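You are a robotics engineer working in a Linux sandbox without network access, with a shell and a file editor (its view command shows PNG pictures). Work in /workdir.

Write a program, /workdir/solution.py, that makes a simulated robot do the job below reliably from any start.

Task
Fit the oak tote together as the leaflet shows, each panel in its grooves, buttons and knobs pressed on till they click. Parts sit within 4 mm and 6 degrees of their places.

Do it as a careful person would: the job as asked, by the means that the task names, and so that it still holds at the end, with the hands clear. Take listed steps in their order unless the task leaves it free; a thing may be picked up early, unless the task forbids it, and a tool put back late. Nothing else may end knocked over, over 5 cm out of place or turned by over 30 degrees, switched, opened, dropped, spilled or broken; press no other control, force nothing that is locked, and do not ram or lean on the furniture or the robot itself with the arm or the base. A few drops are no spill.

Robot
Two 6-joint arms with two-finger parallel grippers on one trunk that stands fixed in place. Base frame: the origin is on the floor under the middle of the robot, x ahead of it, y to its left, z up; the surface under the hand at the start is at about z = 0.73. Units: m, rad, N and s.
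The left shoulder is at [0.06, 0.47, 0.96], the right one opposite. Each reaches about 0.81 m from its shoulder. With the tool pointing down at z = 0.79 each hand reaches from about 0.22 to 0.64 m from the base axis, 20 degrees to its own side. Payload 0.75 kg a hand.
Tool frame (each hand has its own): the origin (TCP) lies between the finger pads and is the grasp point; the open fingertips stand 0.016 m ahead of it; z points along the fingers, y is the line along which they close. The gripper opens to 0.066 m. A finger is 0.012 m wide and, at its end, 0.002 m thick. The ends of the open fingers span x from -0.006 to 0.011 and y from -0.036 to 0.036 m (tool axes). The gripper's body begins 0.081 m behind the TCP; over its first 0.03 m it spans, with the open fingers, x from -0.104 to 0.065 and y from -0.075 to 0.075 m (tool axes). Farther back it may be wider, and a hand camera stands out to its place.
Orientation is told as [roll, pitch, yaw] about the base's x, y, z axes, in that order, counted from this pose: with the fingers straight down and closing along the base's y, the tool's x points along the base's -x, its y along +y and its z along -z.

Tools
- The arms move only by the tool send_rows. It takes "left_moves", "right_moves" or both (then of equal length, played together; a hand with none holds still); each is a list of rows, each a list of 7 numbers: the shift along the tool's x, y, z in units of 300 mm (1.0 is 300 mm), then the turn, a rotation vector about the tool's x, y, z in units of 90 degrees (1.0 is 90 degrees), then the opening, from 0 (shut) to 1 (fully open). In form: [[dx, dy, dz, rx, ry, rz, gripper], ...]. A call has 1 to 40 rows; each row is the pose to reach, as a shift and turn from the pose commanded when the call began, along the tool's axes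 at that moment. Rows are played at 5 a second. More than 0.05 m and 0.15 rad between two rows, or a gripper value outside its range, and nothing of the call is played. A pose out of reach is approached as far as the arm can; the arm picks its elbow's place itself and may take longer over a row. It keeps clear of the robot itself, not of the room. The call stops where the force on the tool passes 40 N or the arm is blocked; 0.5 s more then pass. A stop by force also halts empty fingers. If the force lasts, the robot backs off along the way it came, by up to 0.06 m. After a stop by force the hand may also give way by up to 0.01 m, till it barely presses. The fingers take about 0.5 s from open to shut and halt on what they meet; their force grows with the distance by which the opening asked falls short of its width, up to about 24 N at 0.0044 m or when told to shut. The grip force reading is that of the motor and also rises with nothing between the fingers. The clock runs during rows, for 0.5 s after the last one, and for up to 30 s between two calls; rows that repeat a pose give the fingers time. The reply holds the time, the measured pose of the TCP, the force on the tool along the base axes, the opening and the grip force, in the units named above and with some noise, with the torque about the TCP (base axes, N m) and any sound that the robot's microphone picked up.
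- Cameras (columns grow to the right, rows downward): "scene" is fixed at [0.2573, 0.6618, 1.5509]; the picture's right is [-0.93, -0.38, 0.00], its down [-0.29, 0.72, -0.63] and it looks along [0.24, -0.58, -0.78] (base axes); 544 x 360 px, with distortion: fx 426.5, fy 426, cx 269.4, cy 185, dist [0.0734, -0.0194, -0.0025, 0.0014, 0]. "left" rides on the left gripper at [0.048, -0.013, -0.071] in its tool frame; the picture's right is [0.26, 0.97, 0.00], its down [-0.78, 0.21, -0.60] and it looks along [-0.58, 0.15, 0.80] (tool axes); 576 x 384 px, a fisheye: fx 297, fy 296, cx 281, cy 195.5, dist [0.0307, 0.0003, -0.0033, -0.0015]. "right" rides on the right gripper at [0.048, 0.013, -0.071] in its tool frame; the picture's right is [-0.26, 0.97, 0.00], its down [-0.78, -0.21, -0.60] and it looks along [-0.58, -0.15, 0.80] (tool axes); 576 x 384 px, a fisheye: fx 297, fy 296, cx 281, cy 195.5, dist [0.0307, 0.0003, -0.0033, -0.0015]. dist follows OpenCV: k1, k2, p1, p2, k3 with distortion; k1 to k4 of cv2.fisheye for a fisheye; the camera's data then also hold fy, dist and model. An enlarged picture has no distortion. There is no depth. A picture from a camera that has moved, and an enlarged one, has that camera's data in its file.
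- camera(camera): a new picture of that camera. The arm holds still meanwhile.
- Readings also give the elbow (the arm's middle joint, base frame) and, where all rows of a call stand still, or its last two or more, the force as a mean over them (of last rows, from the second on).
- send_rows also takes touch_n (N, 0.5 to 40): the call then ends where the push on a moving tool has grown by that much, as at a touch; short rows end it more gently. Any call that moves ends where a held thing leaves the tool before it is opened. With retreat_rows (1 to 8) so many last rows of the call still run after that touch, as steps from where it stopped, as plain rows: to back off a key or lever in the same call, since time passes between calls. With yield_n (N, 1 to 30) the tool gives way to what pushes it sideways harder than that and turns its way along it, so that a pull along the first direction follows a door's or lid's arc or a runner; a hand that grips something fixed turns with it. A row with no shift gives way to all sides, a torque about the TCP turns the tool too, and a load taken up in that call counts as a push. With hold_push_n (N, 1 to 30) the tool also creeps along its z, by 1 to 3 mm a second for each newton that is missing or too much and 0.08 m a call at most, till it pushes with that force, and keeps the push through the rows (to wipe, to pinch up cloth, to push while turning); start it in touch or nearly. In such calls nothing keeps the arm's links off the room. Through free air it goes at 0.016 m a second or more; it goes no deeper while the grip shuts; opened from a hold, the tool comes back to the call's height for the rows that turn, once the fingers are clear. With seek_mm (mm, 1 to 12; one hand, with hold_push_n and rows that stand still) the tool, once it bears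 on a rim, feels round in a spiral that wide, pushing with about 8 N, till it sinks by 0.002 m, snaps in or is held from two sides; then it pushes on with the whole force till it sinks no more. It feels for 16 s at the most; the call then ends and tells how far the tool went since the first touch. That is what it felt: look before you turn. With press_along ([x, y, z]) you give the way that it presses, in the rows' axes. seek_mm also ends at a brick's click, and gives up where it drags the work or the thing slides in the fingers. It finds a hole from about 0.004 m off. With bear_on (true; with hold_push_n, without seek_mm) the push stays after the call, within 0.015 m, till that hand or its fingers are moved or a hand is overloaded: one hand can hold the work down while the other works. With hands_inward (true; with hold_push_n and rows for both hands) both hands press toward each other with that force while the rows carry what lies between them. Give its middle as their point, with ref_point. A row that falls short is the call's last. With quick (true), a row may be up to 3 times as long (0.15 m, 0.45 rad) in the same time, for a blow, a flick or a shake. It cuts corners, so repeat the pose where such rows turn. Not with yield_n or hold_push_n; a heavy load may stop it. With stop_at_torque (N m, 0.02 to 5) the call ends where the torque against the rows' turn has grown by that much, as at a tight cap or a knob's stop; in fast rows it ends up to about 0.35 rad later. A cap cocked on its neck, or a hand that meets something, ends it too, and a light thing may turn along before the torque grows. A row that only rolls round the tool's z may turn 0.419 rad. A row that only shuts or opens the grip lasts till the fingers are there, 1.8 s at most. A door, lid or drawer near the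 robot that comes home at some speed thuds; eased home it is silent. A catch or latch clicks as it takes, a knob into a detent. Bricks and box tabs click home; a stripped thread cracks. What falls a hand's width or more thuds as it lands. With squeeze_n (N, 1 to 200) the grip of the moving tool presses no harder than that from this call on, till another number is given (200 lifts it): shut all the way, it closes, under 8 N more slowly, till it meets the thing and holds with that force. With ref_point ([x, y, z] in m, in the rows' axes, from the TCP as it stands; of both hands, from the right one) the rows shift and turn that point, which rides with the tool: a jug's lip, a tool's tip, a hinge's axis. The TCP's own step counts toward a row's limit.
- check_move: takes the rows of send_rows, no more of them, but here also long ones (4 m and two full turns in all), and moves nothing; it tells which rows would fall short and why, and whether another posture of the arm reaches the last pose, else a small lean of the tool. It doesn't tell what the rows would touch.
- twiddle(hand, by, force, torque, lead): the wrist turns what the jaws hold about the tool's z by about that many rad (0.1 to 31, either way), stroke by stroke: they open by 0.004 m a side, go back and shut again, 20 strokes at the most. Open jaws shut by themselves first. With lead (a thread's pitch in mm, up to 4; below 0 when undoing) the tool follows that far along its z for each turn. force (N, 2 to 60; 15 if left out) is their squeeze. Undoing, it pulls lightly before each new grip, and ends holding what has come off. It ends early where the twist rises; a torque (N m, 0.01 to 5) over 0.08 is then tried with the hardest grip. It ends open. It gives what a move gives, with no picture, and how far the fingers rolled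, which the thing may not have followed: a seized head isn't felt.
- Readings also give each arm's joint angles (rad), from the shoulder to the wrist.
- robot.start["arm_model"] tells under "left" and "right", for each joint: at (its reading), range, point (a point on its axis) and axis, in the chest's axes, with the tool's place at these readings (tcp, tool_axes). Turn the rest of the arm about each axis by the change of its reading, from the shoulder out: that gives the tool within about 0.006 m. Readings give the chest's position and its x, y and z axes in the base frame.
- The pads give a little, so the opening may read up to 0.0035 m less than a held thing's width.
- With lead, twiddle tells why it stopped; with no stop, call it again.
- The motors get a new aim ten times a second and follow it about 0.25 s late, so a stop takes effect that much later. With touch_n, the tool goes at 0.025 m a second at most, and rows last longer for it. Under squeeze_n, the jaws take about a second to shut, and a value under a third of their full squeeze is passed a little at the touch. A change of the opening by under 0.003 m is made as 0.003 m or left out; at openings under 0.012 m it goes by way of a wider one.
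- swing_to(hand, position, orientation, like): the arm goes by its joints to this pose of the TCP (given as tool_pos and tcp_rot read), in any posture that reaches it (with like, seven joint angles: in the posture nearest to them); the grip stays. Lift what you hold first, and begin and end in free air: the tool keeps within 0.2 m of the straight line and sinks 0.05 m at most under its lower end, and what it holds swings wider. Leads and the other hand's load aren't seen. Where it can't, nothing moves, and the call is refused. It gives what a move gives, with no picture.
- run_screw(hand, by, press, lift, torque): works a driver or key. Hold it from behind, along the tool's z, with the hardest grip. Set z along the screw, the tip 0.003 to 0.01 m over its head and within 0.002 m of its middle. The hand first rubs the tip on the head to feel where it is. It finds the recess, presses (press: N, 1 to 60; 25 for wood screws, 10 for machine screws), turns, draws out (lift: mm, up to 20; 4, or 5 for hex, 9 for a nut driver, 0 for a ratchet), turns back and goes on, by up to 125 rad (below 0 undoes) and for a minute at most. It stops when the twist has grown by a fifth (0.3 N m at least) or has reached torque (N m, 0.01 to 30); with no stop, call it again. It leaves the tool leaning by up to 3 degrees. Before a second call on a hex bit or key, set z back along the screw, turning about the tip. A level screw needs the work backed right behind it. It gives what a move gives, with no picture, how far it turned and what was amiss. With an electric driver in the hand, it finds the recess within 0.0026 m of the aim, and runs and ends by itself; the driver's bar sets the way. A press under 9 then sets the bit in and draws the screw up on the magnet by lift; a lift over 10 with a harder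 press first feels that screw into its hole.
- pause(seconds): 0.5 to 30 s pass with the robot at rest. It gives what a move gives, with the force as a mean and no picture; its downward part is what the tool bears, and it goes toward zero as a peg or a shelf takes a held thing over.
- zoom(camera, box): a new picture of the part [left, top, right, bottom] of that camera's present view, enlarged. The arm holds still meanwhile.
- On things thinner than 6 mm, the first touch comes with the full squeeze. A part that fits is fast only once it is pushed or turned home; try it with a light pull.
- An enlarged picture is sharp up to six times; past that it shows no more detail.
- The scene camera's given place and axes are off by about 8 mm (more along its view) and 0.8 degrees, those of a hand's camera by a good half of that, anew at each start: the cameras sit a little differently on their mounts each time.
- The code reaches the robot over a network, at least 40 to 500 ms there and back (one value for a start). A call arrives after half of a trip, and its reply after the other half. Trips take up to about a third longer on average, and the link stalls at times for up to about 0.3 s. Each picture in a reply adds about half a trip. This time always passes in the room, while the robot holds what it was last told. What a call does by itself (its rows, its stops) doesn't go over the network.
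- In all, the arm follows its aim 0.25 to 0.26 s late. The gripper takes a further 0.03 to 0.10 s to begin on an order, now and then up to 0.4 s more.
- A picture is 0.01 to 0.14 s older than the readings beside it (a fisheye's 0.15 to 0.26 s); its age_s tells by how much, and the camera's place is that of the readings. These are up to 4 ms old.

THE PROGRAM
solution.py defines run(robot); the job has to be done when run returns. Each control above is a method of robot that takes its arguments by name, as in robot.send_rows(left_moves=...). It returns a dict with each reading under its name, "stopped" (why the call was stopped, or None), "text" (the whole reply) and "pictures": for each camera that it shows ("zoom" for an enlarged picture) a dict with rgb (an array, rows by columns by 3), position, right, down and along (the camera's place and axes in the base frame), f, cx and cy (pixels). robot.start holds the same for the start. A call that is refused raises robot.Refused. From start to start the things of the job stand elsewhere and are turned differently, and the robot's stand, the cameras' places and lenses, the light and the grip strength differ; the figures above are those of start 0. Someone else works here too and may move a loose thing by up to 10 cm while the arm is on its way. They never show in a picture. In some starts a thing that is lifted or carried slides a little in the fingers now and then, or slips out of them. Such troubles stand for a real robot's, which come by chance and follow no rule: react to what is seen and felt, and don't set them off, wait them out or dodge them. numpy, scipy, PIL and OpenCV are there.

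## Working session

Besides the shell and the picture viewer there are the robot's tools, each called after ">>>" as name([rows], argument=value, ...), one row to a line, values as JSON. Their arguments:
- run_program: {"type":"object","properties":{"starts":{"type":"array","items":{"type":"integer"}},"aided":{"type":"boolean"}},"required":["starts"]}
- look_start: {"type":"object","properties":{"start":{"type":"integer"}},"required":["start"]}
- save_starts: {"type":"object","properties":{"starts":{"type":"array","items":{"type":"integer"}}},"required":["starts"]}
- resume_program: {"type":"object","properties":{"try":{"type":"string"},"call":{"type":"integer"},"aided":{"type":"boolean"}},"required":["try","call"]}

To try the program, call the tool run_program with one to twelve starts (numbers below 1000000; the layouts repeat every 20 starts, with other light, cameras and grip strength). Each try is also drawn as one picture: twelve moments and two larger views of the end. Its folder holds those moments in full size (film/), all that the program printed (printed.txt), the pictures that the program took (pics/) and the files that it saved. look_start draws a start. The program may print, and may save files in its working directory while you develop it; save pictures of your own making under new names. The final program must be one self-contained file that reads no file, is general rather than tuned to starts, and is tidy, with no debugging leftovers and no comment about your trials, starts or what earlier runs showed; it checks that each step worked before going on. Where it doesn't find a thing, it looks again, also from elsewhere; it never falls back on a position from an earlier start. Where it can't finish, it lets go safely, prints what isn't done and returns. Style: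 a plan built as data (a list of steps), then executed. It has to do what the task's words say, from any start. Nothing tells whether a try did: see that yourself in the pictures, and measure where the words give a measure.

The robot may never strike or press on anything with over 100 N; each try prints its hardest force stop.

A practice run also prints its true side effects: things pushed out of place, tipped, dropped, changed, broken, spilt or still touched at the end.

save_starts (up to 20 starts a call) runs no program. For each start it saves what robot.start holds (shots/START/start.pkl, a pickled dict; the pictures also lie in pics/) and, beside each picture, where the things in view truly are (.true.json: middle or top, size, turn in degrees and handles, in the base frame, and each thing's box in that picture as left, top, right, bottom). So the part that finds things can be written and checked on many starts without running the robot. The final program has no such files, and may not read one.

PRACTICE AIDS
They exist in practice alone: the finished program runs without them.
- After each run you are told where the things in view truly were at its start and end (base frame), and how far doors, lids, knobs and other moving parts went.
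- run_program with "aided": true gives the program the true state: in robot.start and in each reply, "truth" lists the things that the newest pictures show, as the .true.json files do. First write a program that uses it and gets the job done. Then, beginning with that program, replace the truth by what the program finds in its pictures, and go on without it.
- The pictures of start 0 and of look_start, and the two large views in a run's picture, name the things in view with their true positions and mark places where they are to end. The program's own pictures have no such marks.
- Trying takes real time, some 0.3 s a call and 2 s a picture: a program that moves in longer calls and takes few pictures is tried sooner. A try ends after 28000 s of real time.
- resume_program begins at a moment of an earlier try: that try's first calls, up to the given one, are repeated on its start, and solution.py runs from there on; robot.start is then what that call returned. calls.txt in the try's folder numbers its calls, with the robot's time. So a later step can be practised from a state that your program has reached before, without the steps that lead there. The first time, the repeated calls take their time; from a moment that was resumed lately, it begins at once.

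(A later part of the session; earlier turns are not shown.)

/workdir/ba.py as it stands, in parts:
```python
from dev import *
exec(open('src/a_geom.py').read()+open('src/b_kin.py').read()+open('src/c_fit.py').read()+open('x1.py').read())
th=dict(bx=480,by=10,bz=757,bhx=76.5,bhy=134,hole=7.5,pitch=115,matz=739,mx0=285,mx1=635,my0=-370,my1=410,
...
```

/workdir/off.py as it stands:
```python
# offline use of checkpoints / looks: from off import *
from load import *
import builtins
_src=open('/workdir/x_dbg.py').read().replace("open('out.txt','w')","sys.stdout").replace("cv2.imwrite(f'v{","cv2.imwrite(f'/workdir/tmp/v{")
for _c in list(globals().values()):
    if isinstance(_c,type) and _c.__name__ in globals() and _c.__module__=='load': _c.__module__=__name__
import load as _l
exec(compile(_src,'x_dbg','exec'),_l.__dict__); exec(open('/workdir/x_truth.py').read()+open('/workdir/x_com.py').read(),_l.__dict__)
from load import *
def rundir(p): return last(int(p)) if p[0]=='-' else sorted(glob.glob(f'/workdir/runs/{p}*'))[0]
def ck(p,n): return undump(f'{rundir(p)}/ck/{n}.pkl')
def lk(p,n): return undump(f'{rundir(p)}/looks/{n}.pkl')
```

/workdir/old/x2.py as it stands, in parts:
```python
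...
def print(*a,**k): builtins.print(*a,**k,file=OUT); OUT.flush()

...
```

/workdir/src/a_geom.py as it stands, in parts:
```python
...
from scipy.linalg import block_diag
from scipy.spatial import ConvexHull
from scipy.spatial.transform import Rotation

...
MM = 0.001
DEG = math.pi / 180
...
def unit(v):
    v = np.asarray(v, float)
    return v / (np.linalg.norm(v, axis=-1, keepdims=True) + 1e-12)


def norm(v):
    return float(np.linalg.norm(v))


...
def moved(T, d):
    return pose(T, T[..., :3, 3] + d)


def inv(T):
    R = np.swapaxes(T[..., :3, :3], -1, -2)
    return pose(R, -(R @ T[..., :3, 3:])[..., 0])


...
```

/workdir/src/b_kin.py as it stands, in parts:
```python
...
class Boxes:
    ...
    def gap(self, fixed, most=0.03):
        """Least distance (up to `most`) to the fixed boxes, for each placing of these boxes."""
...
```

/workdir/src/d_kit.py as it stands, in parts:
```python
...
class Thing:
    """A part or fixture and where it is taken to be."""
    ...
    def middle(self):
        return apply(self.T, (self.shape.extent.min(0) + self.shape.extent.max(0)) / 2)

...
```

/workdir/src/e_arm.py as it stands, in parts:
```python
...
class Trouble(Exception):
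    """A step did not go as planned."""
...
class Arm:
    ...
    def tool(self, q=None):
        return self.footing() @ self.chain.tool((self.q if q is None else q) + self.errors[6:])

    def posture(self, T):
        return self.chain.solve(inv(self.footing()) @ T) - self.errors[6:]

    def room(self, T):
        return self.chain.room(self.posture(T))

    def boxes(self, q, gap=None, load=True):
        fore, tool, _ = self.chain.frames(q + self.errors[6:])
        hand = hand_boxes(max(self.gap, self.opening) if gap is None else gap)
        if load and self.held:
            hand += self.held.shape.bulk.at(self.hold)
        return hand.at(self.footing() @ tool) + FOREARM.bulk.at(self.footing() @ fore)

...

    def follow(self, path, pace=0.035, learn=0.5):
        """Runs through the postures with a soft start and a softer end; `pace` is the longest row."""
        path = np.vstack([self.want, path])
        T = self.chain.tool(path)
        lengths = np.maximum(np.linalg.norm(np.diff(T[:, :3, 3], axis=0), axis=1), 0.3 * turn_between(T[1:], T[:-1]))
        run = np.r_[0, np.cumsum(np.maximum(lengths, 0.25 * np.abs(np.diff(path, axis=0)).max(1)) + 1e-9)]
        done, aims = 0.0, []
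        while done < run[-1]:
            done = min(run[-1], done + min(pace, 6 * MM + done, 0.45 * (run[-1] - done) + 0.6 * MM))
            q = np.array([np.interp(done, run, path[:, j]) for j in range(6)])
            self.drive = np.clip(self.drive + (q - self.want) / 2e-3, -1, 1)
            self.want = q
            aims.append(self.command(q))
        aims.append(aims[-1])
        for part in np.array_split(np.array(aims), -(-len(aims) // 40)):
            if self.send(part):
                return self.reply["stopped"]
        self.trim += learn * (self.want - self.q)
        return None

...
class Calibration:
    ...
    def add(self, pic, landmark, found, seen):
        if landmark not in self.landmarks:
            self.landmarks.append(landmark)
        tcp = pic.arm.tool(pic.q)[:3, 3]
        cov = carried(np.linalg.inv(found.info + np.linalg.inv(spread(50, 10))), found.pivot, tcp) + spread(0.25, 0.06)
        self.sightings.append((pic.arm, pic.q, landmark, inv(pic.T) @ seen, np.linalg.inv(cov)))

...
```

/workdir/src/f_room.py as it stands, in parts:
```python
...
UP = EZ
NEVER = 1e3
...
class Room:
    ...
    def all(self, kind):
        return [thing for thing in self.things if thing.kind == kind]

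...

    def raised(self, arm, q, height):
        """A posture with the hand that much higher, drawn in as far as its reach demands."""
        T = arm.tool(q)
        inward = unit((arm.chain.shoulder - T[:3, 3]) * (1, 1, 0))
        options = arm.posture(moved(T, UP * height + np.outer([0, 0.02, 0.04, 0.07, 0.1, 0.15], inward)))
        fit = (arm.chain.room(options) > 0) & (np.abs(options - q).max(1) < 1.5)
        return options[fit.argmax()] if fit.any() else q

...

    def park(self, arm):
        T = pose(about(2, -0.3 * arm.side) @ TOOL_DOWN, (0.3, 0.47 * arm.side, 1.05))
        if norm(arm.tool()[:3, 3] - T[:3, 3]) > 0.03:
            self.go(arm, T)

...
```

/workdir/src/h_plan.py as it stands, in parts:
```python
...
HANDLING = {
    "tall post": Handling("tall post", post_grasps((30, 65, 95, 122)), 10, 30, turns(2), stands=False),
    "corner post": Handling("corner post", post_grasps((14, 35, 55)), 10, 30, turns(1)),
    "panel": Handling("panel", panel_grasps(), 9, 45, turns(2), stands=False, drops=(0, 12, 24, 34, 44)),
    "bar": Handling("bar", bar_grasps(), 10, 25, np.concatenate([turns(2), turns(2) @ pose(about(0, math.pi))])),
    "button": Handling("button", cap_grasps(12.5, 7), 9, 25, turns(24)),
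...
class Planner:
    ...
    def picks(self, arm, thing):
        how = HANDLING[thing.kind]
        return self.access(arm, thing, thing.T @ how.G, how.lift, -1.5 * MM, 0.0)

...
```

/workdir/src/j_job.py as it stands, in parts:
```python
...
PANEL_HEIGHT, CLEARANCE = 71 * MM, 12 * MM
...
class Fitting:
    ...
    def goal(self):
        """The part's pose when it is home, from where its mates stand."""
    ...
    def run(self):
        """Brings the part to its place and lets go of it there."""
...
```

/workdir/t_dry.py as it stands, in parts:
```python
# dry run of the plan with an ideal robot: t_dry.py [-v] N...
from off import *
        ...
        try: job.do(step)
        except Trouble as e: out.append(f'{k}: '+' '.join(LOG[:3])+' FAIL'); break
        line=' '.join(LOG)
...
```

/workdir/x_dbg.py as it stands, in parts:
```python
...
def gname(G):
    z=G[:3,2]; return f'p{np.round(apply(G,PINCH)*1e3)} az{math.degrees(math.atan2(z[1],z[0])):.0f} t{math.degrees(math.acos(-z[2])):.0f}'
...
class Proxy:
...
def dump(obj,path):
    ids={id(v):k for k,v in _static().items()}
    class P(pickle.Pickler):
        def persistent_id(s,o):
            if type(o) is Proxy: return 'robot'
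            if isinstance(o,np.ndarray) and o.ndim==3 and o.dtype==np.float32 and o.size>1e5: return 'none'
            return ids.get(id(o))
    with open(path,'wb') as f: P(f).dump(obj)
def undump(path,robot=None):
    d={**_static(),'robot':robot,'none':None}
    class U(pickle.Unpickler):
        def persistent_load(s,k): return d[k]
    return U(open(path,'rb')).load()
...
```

```bash
cd /workdir && python - <<'E'
p='src/f_room.py'; s=open(p).read()
a=s.index("    def raised(self"); b=s.index("    def park(")
s=s[:a]+'''    def ways_out(self, arm, q):
        """Postures with the hand higher up, drawn back along its fingers, or drawn in toward its shoulder."""
        T = arm.tool(q)
        inward = unit((arm.chain.shoulder - T[:3, 3]) * (1, 1, 0))
        shifts = [UP * up - T[:3, 2] * back + inward * drawn for up in (0, 0.02, 0.05, 0.1, 0.17)
                  for back, drawn in ((0, 0), (0.025, 0), (0.06, 0), (0.12, 0), (0, 0.04), (0, 0.1))]
        options = arm.posture(moved(T, np.array(shifts[1:])))
        return options[(arm.chain.room(options) > -0.1) & (np.abs(options - q).max(1) < 1.5)]

    def route(self, arm, goal, margin, samples):
        """Postures that lead to the goal with the margin kept, or as much of it as the ends allow; or None."""
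        ends, obstacles, rng = np.array([arm.want, goal]), self.obstacles(arm), np.random.default_rng(samples)
        room_at_ends = arm.boxes(ends).gap(obstacles)

        def free(q):
            allowed = (room_at_ends + 0.15 * cdist(q * STRIDE, ends * STRIDE)).min(1)
            return arm.boxes(q).gap(obstacles, margin) > np.minimum(margin, allowed) - 1.5 * MM

        def line(a, b):
            return np.linspace(a, b, 2 + int(norm((b - a) * STRIDE) / 0.008))

        nodes = np.vstack([self.ways_out(arm, q) for q in ends] + [ends])
        a, b = rng.choice(nodes, (2, samples))
        mixed = a + (b - a) * rng.random((samples, 6)) + rng.normal(size=(samples, 6)) * rng.random((samples, 1)) * 0.12 / STRIDE
        nodes = np.vstack([nodes[:-2], mixed[arm.chain.room(mixed) > -0.1]])
        nodes = np.vstack([ends, nodes[free(nodes)]])
        costs, tried = cdist(nodes * STRIDE, nodes * STRIDE) ** 1.3, set()
        for _ in range(60 + samples):
            before = dijkstra(costs, indices=1, return_predecessors=True)[1]
            way = [0]
            while way[-1] > 1 or len(way) == 1:
                way.append(before[way[-1]])
            if way[-1] != 1:
                return None
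            for i, j in zip(way, way[1:]):
                if (i, j) not in tried and not free(line(nodes[i], nodes[j])).all():
                    costs[i, j] = costs[j, i] = 0
                    break
                tried.add((i, j))
            else:
                corners = nodes[way]
                path = [corners[:1]]
                while len(corners) > 1:
                    k = next(k for k in range(len(corners) - 1, 0, -1) if k == 1 or free(line(corners[0], corners[k])).all())
                    path.append(line(corners[0], corners[k])[1:])
                    corners = corners[k:]
                return np.vstack(path)
        return None

    def go(self, arm, T):
        """Takes the hand to a pose by a free way, the slower the nearer it passes to anything."""
        if arm.room(T) < -0.14:
            raise Trouble(f"out of the {arm.name} hand's reach")
        paths = (self.route(arm, arm.posture(T), margin * MM, samples) for margin, samples in ((20, 40), (14, 200), (8, 400)))
        path = next((path for path in paths if path is not None), None)
        if path is None:
            raise Trouble(f"no free way for the {arm.name} hand")
        gaps = ndimage.minimum_filter1d(arm.boxes(path).gap(self.obstacles(arm), 0.035), 7)
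        stopped = arm.follow(path, np.maximum(gaps, 0.012))
        if stopped:
            raise Trouble(f"the {arm.name} hand was stopped: {stopped}")

'''+s[b:]
s=s.replace("TRUNK = ","STRIDE = np.array([0.6, 0.6, 0.45, 0.2, 0.25, 0.12])   # metres that the hand sweeps for a radian of each joint\nTRUNK = ",1)
open(p,'w').write(s)
p='src/a_geom.py'; s=open(p).read()
s=s.replace("from scipy.spatial import ConvexHull\n","from scipy.sparse.csgraph import dijkstra\nfrom scipy.spatial import ConvexHull\nfrom scipy.spatial.distance import cdist\n")
open(p,'w').write(s)
p='src/e_arm.py'; s=open(p).read()
s=s.replace('''`pace` is the longest row."""
        path = np.vstack([self.want, path])''','''`pace` is the longest row at each."""
        pace, path = np.broadcast_to(pace, len(path)), np.vstack([self.want, path])''').replace("min(pace, 6 * MM + done,","min(np.interp(done, run[1:], pace), 6 * MM + done,").replace("def follow(self, path, pace=0.035,","def follow(self, path, pace,")
open(p,'w').write(s)
s=open('t_dry.py').read()
s=s.replace("except Trouble as e: out","except Trouble as e: dump((job,step),f'tmp/fail{n}.pkl'); out")
open('t_dry.py','w').write(s)
E
cat > t_f.py <<'E'
from off import *
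np.set_printoptions(precision=1,suppress=True)
for n in sys.argv[1:]:
    job,step=undump(f'tmp/fail{n}.pkl'); room=job.room; P=job.planner; how=HANDLING[step.kind]; goal=job.tote['base'].T@step.place
    direct=P.direct(Thing(step.kind,goal),goal,step.rise+CLEARANCE); print(n,step.name,goal[:3,3]*1e3,[(a.name,(c<NEVER).sum(),round(c.min(),1)) for a,c in direct.items()],[a.held and gname(inv(a.hold)) for a in room.arms])
    for t in room.all(step.kind):
        if not t.placed:
            print('  ',t.middle()*1e3,f'tilt {math.acos(t.T[2,2])/DEG:.0f}')
            for a in room.arms:
                c=P.picks(a,t); print('     ',a.name,(c<NEVER).sum(),[gname(how.G[k]) for k in np.argsort(c)[:3] if c[k]<NEVER])
E
export OMP_NUM_THREADS=1 OPENBLAS_NUM_THREADS=1; (python t_dry.py 8 10 11 12 1 3 4 > tmp/o1.txt 2>&1 &  python t_dry.py 13 14 17 16 19 9 > tmp/o2.txt 2>&1; wait); cat tmp/o1.txt tmp/o2.txt | cut -c1-330; python t_f.py 8 10 11 12 13 14 17 3 4
```

```text
8 6s 5: !! near right post: no grasp brings a corner post to its place !! near right post: no grasp brings a corner post to its place !! near right post: no grasp brings a corner post to its place FAIL
10 7s 3: L(0,14)t25 REST R(0,35)t25 > | 4: L(0,55)t55 REST L(0,35)t15 > | 5: !! near right post: no grasp brings a corner post to its place !! near right post: no grasp brings a corner post to its place !! near right post: no grasp brings a corner post to its place FAIL
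11 6s 3: L(0,14)t25 REST R(0,35)t25 > | 5: !! near right post: no grasp brings a corner post to its place !! near right post: no grasp brings a corner post to its place !! near right post: no grasp brings a corner post to its place FAIL
12 4s 4: L(0,55)t90 PASS(0,14)t140 PASS(0,35)t25 > | 5: !! near right post: no grasp brings a corner post to its place !! near right post: no grasp brings a corner post to its place !! near right post: no grasp brings a corner post to its place FAIL
1 32s 5: L(0,14)t25 REST R(0,35)t25 > | 13: L(0,12)t0 REST R(0,12)t10 >
3 31s 6: R(0,25)t15 > drop44 gap2.5 | 15: L(0,12)t40 PASS(0,7)t180 PASS(0,12)t10 REST R(0,12)t0 > | 16: !! bar: no grasp brings a bar to its place !! bar: no grasp brings a bar to its place !! bar: no grasp brings a bar to its place FAIL
4 34s 3: L(0,14)t25 REST R(0,35)t25 > | 5: L(0,14)t25 REST R(0,35)t25 > | 6: R(40,25)t82 PASS(-40,16)t55 > drop34 room0.06 | 7: R(14,25)t45 > drop12 | 13: L(0,12)t0 REST R(0,12)t10 > | 15: L(0,12)t40 PASS(0,7)t180 PASS(0,12)t10 REST R(0,12)t10 > | 18: !! near knob: no grasp brings a knob to its place !! near knob: no grasp bring
13 5s 3: L(0,35)t25 REST R(0,35)t25 > | 5: !! near right post: no grasp brings a corner post to its place !! near right post: no grasp brings a corner post to its place !! near right post: no grasp brings a corner post to its place FAIL
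14 3s 5: !! near right post: no grasp brings a corner post to its place !! near right post: no grasp brings a corner post to its place !! near right post: no grasp brings a corner post to its place FAIL
17 3s 3: L(0,55)t15 REST R(0,35)t45 > | 5: !! near right post: no grasp brings a corner post to its place !! near right post: no grasp brings a corner post to its place !! near right post: no grasp brings a corner post to its place FAIL
16 31s 2: L(0,55)t45 > room0.07 | 6: R(-40,25)t15 PASS(40,16)t55 > drop34 room0.09 | 8: R(-14,16)t15 > drop24 | 13: L(0,12)t20 PASS(0,7)t180 PASS(0,12)t10 REST R(0,12)t0 > | 15: !! near right button: no grasp brings a button to its place !! near right button: no grasp brings a button to its place !! near right button: no grasp b
19 45s 2: L(0,55)t45 > room0.07 | 5: L(0,55)t45 REST R(0,35)t25 > | 6: R(0,25)t0 PASS(-40,25)t65 > drop44 room-0.01 | 10: R(-14,25)t45 > drop12 | 13: L(0,12)t10 REST R(0,12)t0 > | 15: L(0,12)t30 PASS(0,7)t150 PASS(0,12)t30 FAIL
9 39s 3: L(0,14)t25 REST R(0,35)t25 > | 5: L(0,14)t25 REST R(0,35)t25 > | 13: L(0,12)t10 REST R(0,12)t10 >
8 near right post [ 423.4 -206.8  759.3] [('left', np.int64(0), np.float64(1000.2)), ('right', np.int64(60), np.float64(0.6))] [None, None]
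   [608.3 -48.8 788.3] tilt 0
      left 0 []
      right 0 []
10 near right post [ 412.8 -208.9  758.4] [('left', np.int64(0), np.float64(1000.2)), ('right', np.int64(60), np.float64(0.6))] [None, None]
   [695.5 255.7 742. ] tilt 90
      left 0 []
      right 0 []
11 near right post [ 421.2 -106.5  758.7] [('left', np.int64(0), np.float64(1000.2)), ('right', np.int64(58), np.float64(0.6))] [None, None]
   [593.8  69.6 788. ] tilt 0
      left 0 []
      right 0 []
12 near right post [ 460.6 -158.1  758.3] [('left', np.int64(0), np.float64(1000.2)), ('right', np.int64(58), np.float64(0.6))] [None, None]
   [624.9 -30.5 787.9] tilt 0
      left 0 []
      right 0 []
13 near right post [ 412.9 -105.1  758.4] [('left', np.int64(0), np.float64(1000.2)), ('right', np.int64(58), np.float64(0.6))] [None, None]
   [610.3  16.5 787.7] tilt 0
      left 0 []
      right 0 []
14 near right post [ 419.8 -108.4  759.5] [('left', np.int64(0), np.float64(1000.2)), ('right', np.int64(58), np.float64(0.6))] [None, None]
   [680.5 204.2 747.2] tilt 90
      left 0 []
      right 0 []
17 near right post [471.2 -49.8 758.6] [('left', np.int64(9), np.float64(2.9)), ('right', np.int64(47), np.float64(0.6))] [None, None]
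   [660.8  51.5 788.2] tilt 0
      left 0 []
      right 0 []
3 bar [ 478.3 -191.8  907.8] [('left', np.int64(0), np.float64(1000.0)), ('right', np.int64(188), np.float64(0.0))] [None, None]
   [253.7 -77.4 742.5] tilt 90
      left 0 []
      right 0 []
4 near knob [472.2 -46.3 917.6] [('left', np.int64(72), np.float64(0.7)), ('right', np.int64(144), np.float64(0.1))] [None, None]
   [ 643.6 -187.7  752.1] tilt 3
      left 0 []
      right 0 []
```

```bash
cd /workdir; ls; wc -l src/*.py x_*.py
```

```text
__pycache__
ba.py
bak
cfg.json
dev.py
e1.py
load.py
mk.sh
o.sh
off.py
old
pics
rs.sh
runs
shots
solution.py
src
start0
t_b1.py
t_b2.py
t_d1.py
t_d2.py
t_d3.py
t_d4.py
t_dry.py
t_f.py
t_feas.py
t_l.py
t_p1.py
t_s.py
t_v.py
t_v2.py
tmp
vs.py
x_cal.py
x_com.py
x_dbg.py
x_e1.py
x_e2.py
x_hooks.py
x_run.py
x_truth.py
   201 src/a_geom.py
   112 src/b_kin.py
   279 src/c_fit.py
   158 src/d_kit.py
   257 src/e_arm.py
   186 src/f_room.py
    97 src/g_find.py
   104 src/g_plan_view.py
   183 src/g_search.py
   183 src/h_plan.py
   154 src/i_hands.py
   313 src/j_job.py
    40 x_cal.py
     8 x_com.py
    52 x_dbg.py
    32 x_e1.py
    43 x_e2.py
    49 x_hooks.py
    15 x_run.py
     1 x_truth.py
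  2467 total
```

```bash
cd /workdir; cat src/a_geom.py src/b_kin.py src/d_kit.py
```

```text
import itertools
import math

import cv2
import numpy as np
from scipy import ndimage
from scipy.linalg import block_diag
from scipy.sparse.csgraph import dijkstra
from scipy.spatial import ConvexHull
from scipy.spatial.distance import cdist
from scipy.spatial.transform import Rotation

# --------------------------------------------------------------------------------------
# Poses (4 x 4 matrices, metres) and cameras
# --------------------------------------------------------------------------------------
EX, EY, EZ = np.eye(3)
MM = 0.001
DEG = math.pi / 180
TOOL_DOWN = np.diag([-1.0, 1.0, -1.0])


def unit(v):
    v = np.asarray(v, float)
    return v / (np.linalg.norm(v, axis=-1, keepdims=True) + 1e-12)


def norm(v):
    return float(np.linalg.norm(v))


def first(pair):
    return pair[0]


def wrap(angle, period=2 * math.pi):
    return (angle + period / 2) % period - period / 2


def rot(vec):
    return cv2.Rodrigues(np.asarray(vec, float).reshape(3, 1))[0]


def about(axis, angles):
    """Rotations about the x, y or z axis (0, 1, 2) for an array of angles."""
    angles = np.asarray(angles, float)
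    R = np.zeros(angles.shape + (3, 3))
    i, j = (axis + 1) % 3, (axis + 2) % 3
    R[..., axis, axis] = 1
    R[..., i, i] = R[..., j, j] = np.cos(angles)
    R[..., j, i] = np.sin(angles)
    R[..., i, j] = -R[..., j, i]
    return R


def rotvec(R):
    return Rotation.from_matrix(R[..., :3, :3]).as_rotvec()


def pose(R=None, p=(0, 0, 0)):
    """A pose, or an array of poses, from rotations and places."""
    R, p = np.eye(3) if R is None else R[..., :3, :3], np.asarray(p, float)
    T = np.zeros(np.broadcast_shapes(R.shape[:-2], p.shape[:-1]) + (4, 4))
    T[..., :3, :3], T[..., :3, 3], T[..., 3, 3] = R, p, 1
    return T


def shift(x=0.0, y=0.0, z=0.0):
    return pose(None, (x, y, z))


def upright(p, yaw=0.0):
    return pose(about(2, yaw), p)


def moved(T, d):
    return pose(T, T[..., :3, 3] + d)


def inv(T):
    R = np.swapaxes(T[..., :3, :3], -1, -2)
    return pose(R, -(R @ T[..., :3, 3:])[..., 0])


def apply(T, pts):
    return np.asarray(pts, float) @ T[:3, :3].T + T[:3, 3]


def twist(v, pivot=np.zeros(3)):
    """The motion that turns by v[3:] about the pivot and shifts it by v[:3]."""
    R = rot(v[3:])
    return pose(R, v[:3] + pivot - R @ pivot)


def untwist(T, pivot=np.zeros(3)):
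    return np.r_[apply(T, pivot) - pivot, rotvec(T)]


def turns(count):
    return upright((0, 0, 0), np.arange(count) * 2 * math.pi / count)


def yaw_of(T):
    return math.atan2(T[1, 0], T[0, 0])


def turn_between(A, B):
    return np.arccos(np.clip((np.sum(A[..., :3, :3] * B[..., :3, :3], (-1, -2)) - 1) / 2, -1, 1))


def blend(A, B, s):
    return pose(A[:3, :3] @ rot(s * rotvec(A[:3, :3].T @ B[:3, :3])), (1 - s) * A[:3, 3] + s * B[:3, 3])


def axes_from(z, y):
    """Rotation with the given z axis and a y axis as near to y as it can be."""
    z = unit(z)
    y = unit(y - z * np.dot(y, z))
    return np.column_stack([np.cross(y, z), y, z])


def nearest_rotation(M):
    U, _, Vt = np.linalg.svd(M)
    return U @ Vt


def spread(shifts, turns, axes=np.eye(3)):
    """Covariance of a motion from its standard deviations, in mm and degrees, along the given axes."""
    A = np.kron(np.eye(2), axes[:3, :3])
    return A @ np.diag(np.r_[np.ones(3) * shifts * MM, np.ones(3) * turns * DEG] ** 2) @ A.T


def lever_to(start, end):
    """Turns a twist about one point into the same twist about another."""
    A = np.eye(6)
    A[:3, 3:] = np.cross(np.eye(3), end - start).T
    return A


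def carried(cov, start, end):
    """The covariance of a twist about one point, told about another."""
    A = lever_to(start, end)
    return A @ cov @ A.T


class Picture:
    """One picture with its lens; `told` is the camera's pose as the robot gives it, `T` the corrected one."""

    def __init__(self, data):
        self.rgb = np.ascontiguousarray(data["rgb"])
        self.h, self.w = self.rgb.shape[:2]
        self.f = np.array([data["f"], data.get("fy", data["f"])], float)
        self.c = np.array([data["cx"], data["cy"]], float)
        self.fisheye = np.array(data["dist"], float) if data.get("model") == "fisheye" else None
        self.told = pose(nearest_rotation(np.column_stack([data["right"], data["down"], data["along"]])),
                         data["position"])
        self.T = self.told.copy()
        self.screens = []
        self.tones = None

    def bent(self, t):
        k, t2 = self.fisheye, t * t
        return 1 + t2 * (k[0] + t2 * (k[1] + t2 * (k[2] + t2 * k[3])))

    def pixels(self, P):
        """Pixels of points given in the camera's frame."""
        P = np.asarray(P, float)
        if self.fisheye is None:
            return P[..., :2] / np.maximum(P[..., 2:], 1e-4) * self.f + self.c
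        r = np.hypot(P[..., 0], P[..., 1]) + 1e-12
        t = np.minimum(np.arctan2(r, P[..., 2]), 1.6)
        return P[..., :2] * (t * self.bent(t) / r)[..., None] * self.f + self.c

    def rays(self, uv):
        """Unit directions, in the camera's frame, of pixels."""
        flat = (np.asarray(uv, float) - self.c) / self.f
        if self.fisheye is None:
            return unit(np.concatenate([flat, np.ones(flat.shape[:-1] + (1,))], -1))
        t = d = np.linalg.norm(flat, axis=-1) + 1e-12
        for _ in range(8):
            t = d / self.bent(t)
        return np.concatenate([flat * (np.sin(t) / d)[..., None], np.cos(t)[..., None]], -1)

    def project(self, pts):
        return self.pixels(apply(inv(self.T), pts))

    def on_level(self, uv, z):
        """Where the rays of these pixels meet the level plane at height z."""
        d = self.rays(uv) @ self.T[:3, :3].T
        return self.T[:3, 3] + d * ((z - self.T[2, 3]) / np.minimum(d[..., 2:], -1e-3))

    def inside(self, uv, margin=0):
        return ((uv[..., 0] >= margin) & (uv[..., 0] <= self.w - 1 - margin)
                & (uv[..., 1] >= margin) & (uv[..., 1] <= self.h - 1 - margin))

    def tone(self):
        """The picture in channels in which an edge counts alike in light and in shade."""
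        if self.tones is None:
            v = np.log(cv2.GaussianBlur(self.rgb.astype(np.float32), (0, 0), 0.7) + 20)
            chroma = cv2.GaussianBlur(np.dstack([v[..., 0] - v[..., 2], v[..., 0] - v[..., 1]]), (0, 0), 0.8)
            self.tones = np.dstack([v.mean(2), chroma * np.float32([1.0, 1.2])])
        return self.tones


# --------------------------------------------------------------------------------------
# Kinematics of one arm (waist, shoulder, elbow, ball wrist) and distances between boxes
# --------------------------------------------------------------------------------------
JOINTS = [0, 1, 3, 4, 5, 6]


class Chain:
    """All methods take arrays of postures or poses as well as single ones."""

    def __init__(self, model, chest):
        at = np.array(model["at"])[JOINTS]
        points = np.array(model["point"])[JOINTS] + chest
        axes = unit(np.array(model["axis"])[JOINTS])
        self.range = np.array(model["range"])[JOINTS]
        self.shoulder = points[1]
        self.upper, self.fore = norm(points[2] - points[1]), norm(points[4] - points[2])
        self.hand = norm(np.array(model["tcp"]) + chest - points[4])
        self.crank = math.asin(np.dot(np.cross(EZ, unit(points[2] - points[1])), axes[1])) - at[1]
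        self.sense = float(np.sign(axes[0][2]))

    def frames(self, q):
        """Poses of the forearm (at the elbow) and of the tool, and the six joints' axes."""
        q = np.asarray(q, float)
        R0 = about(2, self.sense * q[..., 0])
        R1 = R0 @ about(1, q[..., 1] + self.crank)
        R2 = R0 @ about(1, q[..., 1] + q[..., 2])
        R3 = R2 @ about(2, self.sense * q[..., 3])
        R4 = R3 @ about(1, q[..., 4])
        R5 = R4 @ about(2, self.sense * q[..., 5])
        elbow = self.shoulder + R1[..., 2] * self.upper
        tcp = elbow + R2[..., 2] * self.fore + R5[..., 2] * self.hand
        axes = [R0[..., 2] * self.sense, R0[..., 1], R0[..., 1], R2[..., 2] * self.sense, R3[..., 1],
                R4[..., 2] * self.sense]
        return pose(R2, elbow), pose(R5, tcp), np.stack(axes, -2)

    def tool(self, q):
        return self.frames(q)[1]

    def jacobian(self, q):
        """How each joint moves the tool: shift of the TCP and turn, in base axes."""
        fore, tool, axes = self.frames(q)
        wrist = tool[:3, 3] - tool[:3, 2] * self.hand
        points = np.array([self.shoulder, self.shoulder, fore[:3, 3], wrist, wrist, wrist])
        return np.vstack([np.cross(axes, tool[:3, 3] - points).T, axes.T])

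    def solve(self, T):
        """Joint angles for tool poses; a pose beyond reach gives a straight elbow."""
        w = T[..., :3, 3] - self.hand * T[..., :3, 2] - self.shoulder
        a, b = self.upper, self.fore
        d = np.clip(np.linalg.norm(w, axis=-1), 0.05, a + b - 1e-9)
        bend = math.pi - np.arccos((a * a + b * b - d * d) / (2 * a * b))
        lean = (np.arctan2(np.hypot(w[..., 0], w[..., 1]), w[..., 2])
                - np.arccos((a * a + d * d - b * b) / (2 * a * d)))
        heading = np.arctan2(w[..., 1], w[..., 0])
        M = np.swapaxes(about(2, heading) @ about(1, lean + bend), -1, -2) @ T[..., :3, :3]
        return np.stack([heading * self.sense, lean - self.crank, bend + self.crank,
                         np.arctan2(M[..., 1, 2], M[..., 0, 2]) * self.sense, np.arccos(np.clip(M[..., 2, 2], -1, 1)),
                         np.arctan2(M[..., 2, 1], -M[..., 2, 0]) * self.sense], -1)

    def room(self, q):
        """The angle left to the nearest joint limit, straight elbow or straight wrist."""
        limits = np.minimum(q - self.range[:, 0], self.range[:, 1] - q).min(-1) - 0.04
        return np.minimum(limits, np.minimum(q[..., 2] - self.crank - 0.22, q[..., 4] - 0.22))


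class Boxes:
    """Oriented boxes: poses T (..., n, 4, 4) and half sizes (n, 3)."""

    def __init__(self, T=np.zeros((0, 4, 4)), half=np.zeros((0, 3))):
        self.T, self.half = T, half

    @staticmethod
    def between(corners):
        """From pairs of lowest and highest corners."""
        corners = np.array(corners, float).reshape(-1, 2, 3)
        return Boxes(pose(None, corners.mean(1)), np.abs(corners[:, 1] - corners[:, 0]) / 2)

    def at(self, T):
        return Boxes(T[..., None, :, :] @ self.T, self.half)

    def __add__(self, other):
        lead = np.broadcast_shapes(self.T.shape[:-3], other.T.shape[:-3])
        return Boxes(np.concatenate([np.broadcast_to(b.T, lead + b.T.shape[-3:]) for b in (self, other)], -3),
                     np.vstack([self.half, other.half]))

    def bounds(self):
        return self.T[..., :3, 3], (np.abs(self.T[..., :3, :3]) @ self.half[..., None])[..., 0]

    def gap(self, fixed, most=0.03):
        """Least distance (up to `most`) to the fixed boxes, for each placing of these boxes."""
        flat = Boxes(self.T.reshape((-1,) + self.T.shape[-3:]), self.half)
        (c, e), (fc, fe) = flat.bounds(), fixed.bounds()
        out = np.full(len(c), most)
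        near = np.ones(c.shape[:2] + (len(fc),), bool)
        for k in range(3):
            near &= np.abs(c[:, :, None, k] - fc[:, k]) < e[:, :, None, k] + (fe[:, k] + most)
        m, i, j = np.nonzero(near)
        if len(m):
            X = inv(fixed.T)[j] @ flat.T[m, i]
            R, t, a, b = X[:, :3, :3], X[:, :3, 3], fixed.half[j], self.half[i]
            Q = np.abs(R)
            best = np.maximum((np.abs(t) - a - np.einsum("nij,nj->ni", Q, b)).max(1),
                              (np.abs(np.einsum("nij,ni->nj", R, t)) - b - np.einsum("nij,ni->nj", Q, a)).max(1))
            nxt, prv = [1, 2, 0], [2, 0, 1]
            across = (np.abs(t[:, prv, None] * R[:, nxt] - t[:, nxt, None] * R[:, prv])
                      - a[:, nxt, None] * Q[:, prv] - a[:, prv, None] * Q[:, nxt]
                      - b[:, None, nxt] * Q[:, :, prv] - b[:, None, prv] * Q[:, :, nxt])
            size = np.sqrt(np.maximum(1 - R * R, 1e-9))
            np.minimum.at(out, m, np.maximum(best, np.where(size > 0.05, across / size, -1).max((1, 2))))
        return out.reshape(self.T.shape[:-3])


# --------------------------------------------------------------------------------------
# The kit's parts and the hand
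# --------------------------------------------------------------------------------------
POST_HALF, TENON_HALF, TENON_LENGTH, PEG_RADIUS = 12.85 * MM, 5.9 * MM, 16.2 * MM, 4.7 * MM
GROOVE_HALF, GROOVE_DEPTH = 3.35 * MM, 5.8 * MM
CORNER_BODY, CORNER_TOP, TALL_BODY, TALL_TOP = 71.2 * MM, 80.8 * MM, 139.6 * MM, 168.8 * MM
PANEL_HALF = np.array([49.9, 2.9, 34.6]) * MM
BAR_HALF, BAR_NECK, BAR_HOLE = np.array([73, 13, 9.6]) * MM, 43.5 * MM, 5 * MM
BASE_HALF, BOARD, HOLE_HALF, PITCH = np.array([78, 136]) * MM, 19.5 * MM, 6.75 * MM, 116 * MM
MAT, MAT_HALF, STAND_HALF = 9.2 * MM, np.array([178.5, 398]) * MM, np.array([110.2, 54.4]) * MM
BUTTON_PROFILE = np.array([(15, 0), (15.9, 1), (15.9, 12.1), (12.9, 16), (5, 17.8)]) * MM
KNOB_PROFILE = np.array([(12.1, 0), (13.1, 1), (13.1, 19.9), (10.2, 23.9), (4, 25.7)]) * MM
CAP_HOLE = 5.5 * MM
SLOTS = [upright(np.array([46 * k - 115, 0, 39.3]) * MM, math.pi / 2) for k in range(6)]
HOLES = [(x * PITCH / 2, y * PITCH) for x in (-1, 1) for y in (-1, 0, 1)]


def post_shape(grooves, body, top):
    """Origin at the shoulder above the tenon; `grooves` numbers the sides, counted from +x."""
    h, w, d, t, r = POST_HALF, GROOVE_HALF, GROOVE_DEPTH, TENON_HALF, PEG_RADIUS
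    shape, outline = Shape(2 * MM), []
    for k in range(4):
        R = about(2, k * math.pi / 2)
        side = [(h, -h), (h, -w), (h - d, -w), (h - d, w), (h, w)] if k in grooves else [(h, -h)]
        outline += [tuple(R[:2, :2] @ p) for p in side]
        for a, b in [(-h, -w), (w, h)] if k in grooves else [(-h, h)]:
            corners = np.array([R @ (h - d - MM, a, 0), R @ (h, b, body)])
            shape.core(corners.min(0), corners.max(0))
    shape.prism(outline, 0, body).core((d - h, d - h, 0), (h - d, h - d, body)).fill((-h, -h, 0), (h, h, body))
    for corner in square(0, 0, t):
        shape.line((*corner, 1.3 * MM - TENON_LENGTH), (*corner, 0))
    shape.loop(square(0, 0, t), 0).loop(square(0, 0, t - 0.5 * MM), 0.5 * MM - TENON_LENGTH)
    shape.core((0.5 * MM - t, 0.5 * MM - t, -TENON_LENGTH), (t - 0.5 * MM, t - 0.5 * MM, 0))
    shape.fill((-t, -t, -TENON_LENGTH), (t, t, 0)).fill((-r, -r, body), (r, r, top)).ring(0, 0, top, r - 1.2 * MM)
    return shape.lathe([(r, body), (r, top - 1.2 * MM), (r - 1.2 * MM, top)])


def bar_shape():
    shape, (x, y, z) = Shape(2 * MM), BAR_HALF
    for side in (-1, 1):
        lo, hi = sorted((side * BAR_NECK, side * x))
        shape.block((lo, -y, -z), (hi, y, z))
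        for face in (-z, z):
            shape.ring(side * PITCH / 2, 0, face, BAR_HOLE)
    return shape.core((-BAR_NECK, 2 * MM - y, 2 * MM - z), (BAR_NECK, y - 2 * MM, z - 2 * MM)).fill(
        (-BAR_NECK, -y, -z), (BAR_NECK, y, z))


def cap_shape(profile):
    """A button or knob; origin in the middle of its underside."""
    shape, (r, h) = Shape(1.5 * MM).lathe(profile).ring(0, 0, 0, CAP_HOLE), profile.max(0)
    slab = Boxes.between([(-0.92 * r, -0.39 * r, 0), (0.92 * r, 0.39 * r, h)])
    for k in range(4):
        shape.bulk += slab.at(upright((0, 0, 0), k * math.pi / 4))
    return shape


def board_shape(half, holes, hole):
    """Origin in the middle of the top face."""
    shape = Shape(4 * MM).block((-half[0], -half[1], -BOARD), (half[0], half[1], 0))
    shape.spacing = 1.5 * MM
    for x, y in holes:
        shape.loop(square(x, y, hole), 0)
    return shape


def rack_shape(filled):
    """Origin on the mat under the middle of the row of panels."""
    shape, half = Shape(2 * MM), PANEL_HALF[[1, 0, 2]]
    for slot in SLOTS if filled else ():
        shape.block(slot[:3, 3] - half, slot[:3, 3] + half)
    cuts = [-129.5] + [-115 + 46 * k + side * 3.5 for k in range(6) for side in (-1, 1)] + [129.5]
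    for y in (-34.8, 34.8):
        for a, b in zip(cuts[::2], cuts[1::2]):
            shape.block(np.array([a, y - 8.3, 0]) * MM, np.array([b, y + 8.3, 21]) * MM)
    shape.bulk = Boxes.between(np.array([[(-129.5, y - 8.3, 0), (129.5, y + 8.3, 21)] for y in (-34.8, 34.8)]) * MM)
    return shape


def leaflet_shape():
    """Origin in the middle of the lower edge; z runs up the sheet and x points behind it."""
    shape, corners = Shape(5 * MM), [(0, -0.21, 0), (0, 0.21, 0), (0, 0.21, 0.297), (0, -0.21, 0.297)]
    for k in range(4):
        shape.line(corners[k - 1], corners[k])
    return shape.core((0, -0.21, 0), (0.002, 0.21, 0.297)).fill((0, -0.212, -0.005), (0.06, 0.212, 0.3))


SHAPES = {
    "mat": Shape(5 * MM).loop(square(0, 0, *MAT_HALF), 0).core((*-MAT_HALF, -MAT), (*MAT_HALF, 0)).fill(
        (*-MAT_HALF, -0.04), (*MAT_HALF, 0)),
    "leaflet": leaflet_shape(),
    "base": board_shape(BASE_HALF, HOLES, HOLE_HALF),
    "stand": board_shape(STAND_HALF, [(x * 85 * MM, y * 33 * MM) for x in (-1, 0, 1) for y in (-1, 1)], HOLE_HALF),
    "rack": rack_shape(False),
    "full rack": rack_shape(True),
    "tall post": post_shape((0, 2), TALL_BODY, TALL_TOP),
    "corner post": post_shape((0, 1), CORNER_BODY, CORNER_TOP),
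    "panel": Shape(3 * MM).block(-PANEL_HALF, PANEL_HALF),
    "bar": bar_shape(),
    "button": cap_shape(BUTTON_PROFILE),
    "knob": cap_shape(KNOB_PROFILE),
}

FULL_GAP = 66 * MM
FINGER_BOXES = np.array([[(-5, 0, 8), (11, 5, 16)], [(-8, 0, -2), (12, 9.5, 8)], [(-12, 0, -13), (15, 14.5, -2)],
                         [(-20, 0, -33), (22, 24, -13)], [(-29, 0, -73), (29, 30, -33)]]) * MM
FINGER_CORNERS = np.array([(-1.1, 0, 16), (8.5, 0, 16), (8.5, 2.2, 16), (-1.1, 2.2, 16), (14.4, 14.5, -13),
                           (-21.3, 5.5, -40), (-28, 6.5, -48), (28, 6.5, -50), (21, 24, -33), (-19, 24, -33),
                           (26, 30, -72), (-24, 30, -72), (26, 7, -72), (-24, 7, -72)]) * MM
FINGER_EDGES = np.array([[(-1.1, 0, 16), (8.5, 0, 16)], [(-1.1, 0, 16), (-21.3, 5.5, -40)],
                         [(8.5, 2.15, 16), (14.4, 14.5, -13)]]) * MM
FINGERS = [Shape(MM).hull(FINGER_CORNERS * (1, side, 1)) for side in (-1, 1)]
BODY_BOXES = np.array([[(-25, -77, -103), (28, 77, -72)], [(36, -28, -92), (67, 28, -66)],
                       [(20, -25, -112), (55, 25, -80)], [(-106, -27, -135), (-20, 27, -82)],
                       [(-40, -42, -230), (40, 42, -100)]]) * MM
FOREARM = Shape(MM).block((-0.035, -0.035, 0), (0.035, 0.035, 0.3))
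BODY = Shape(MM)
for lowest, highest in BODY_BOXES:
    BODY.core(lowest, highest).fill(lowest, highest)


def finger_boxes(gap):
    one = FINGER_BOXES + (0, gap / 2, 0)
    return Boxes.between([one, one * (1, -1, 1)])


def hand_boxes(gap):
    return finger_boxes(gap) + BODY.bulk


def finger_edges(gap):
    shape = Shape(MM)
    for side in (-1, 1):
        for a, b in (FINGER_EDGES + (0, gap / 2, 0)) * (1, side, 1):
            shape.line(a, b)
    return shape


class Thing:
    """A part or fixture and where it is taken to be."""

    def __init__(self, kind, T):
        self.kind, self.shape, self.T = kind, SHAPES[kind], T
        self.checked = self.placed = self.clicked = False

    def middle(self):
        return apply(self.T, (self.shape.extent.min(0) + self.shape.extent.max(0)) / 2)

    def size(self):
        return norm(np.ptp(self.shape.extent, axis=0))

    def corners(self):
        return apply(self.T, self.shape.extent)

    def solid(self):
        return self.shape, self.T
```

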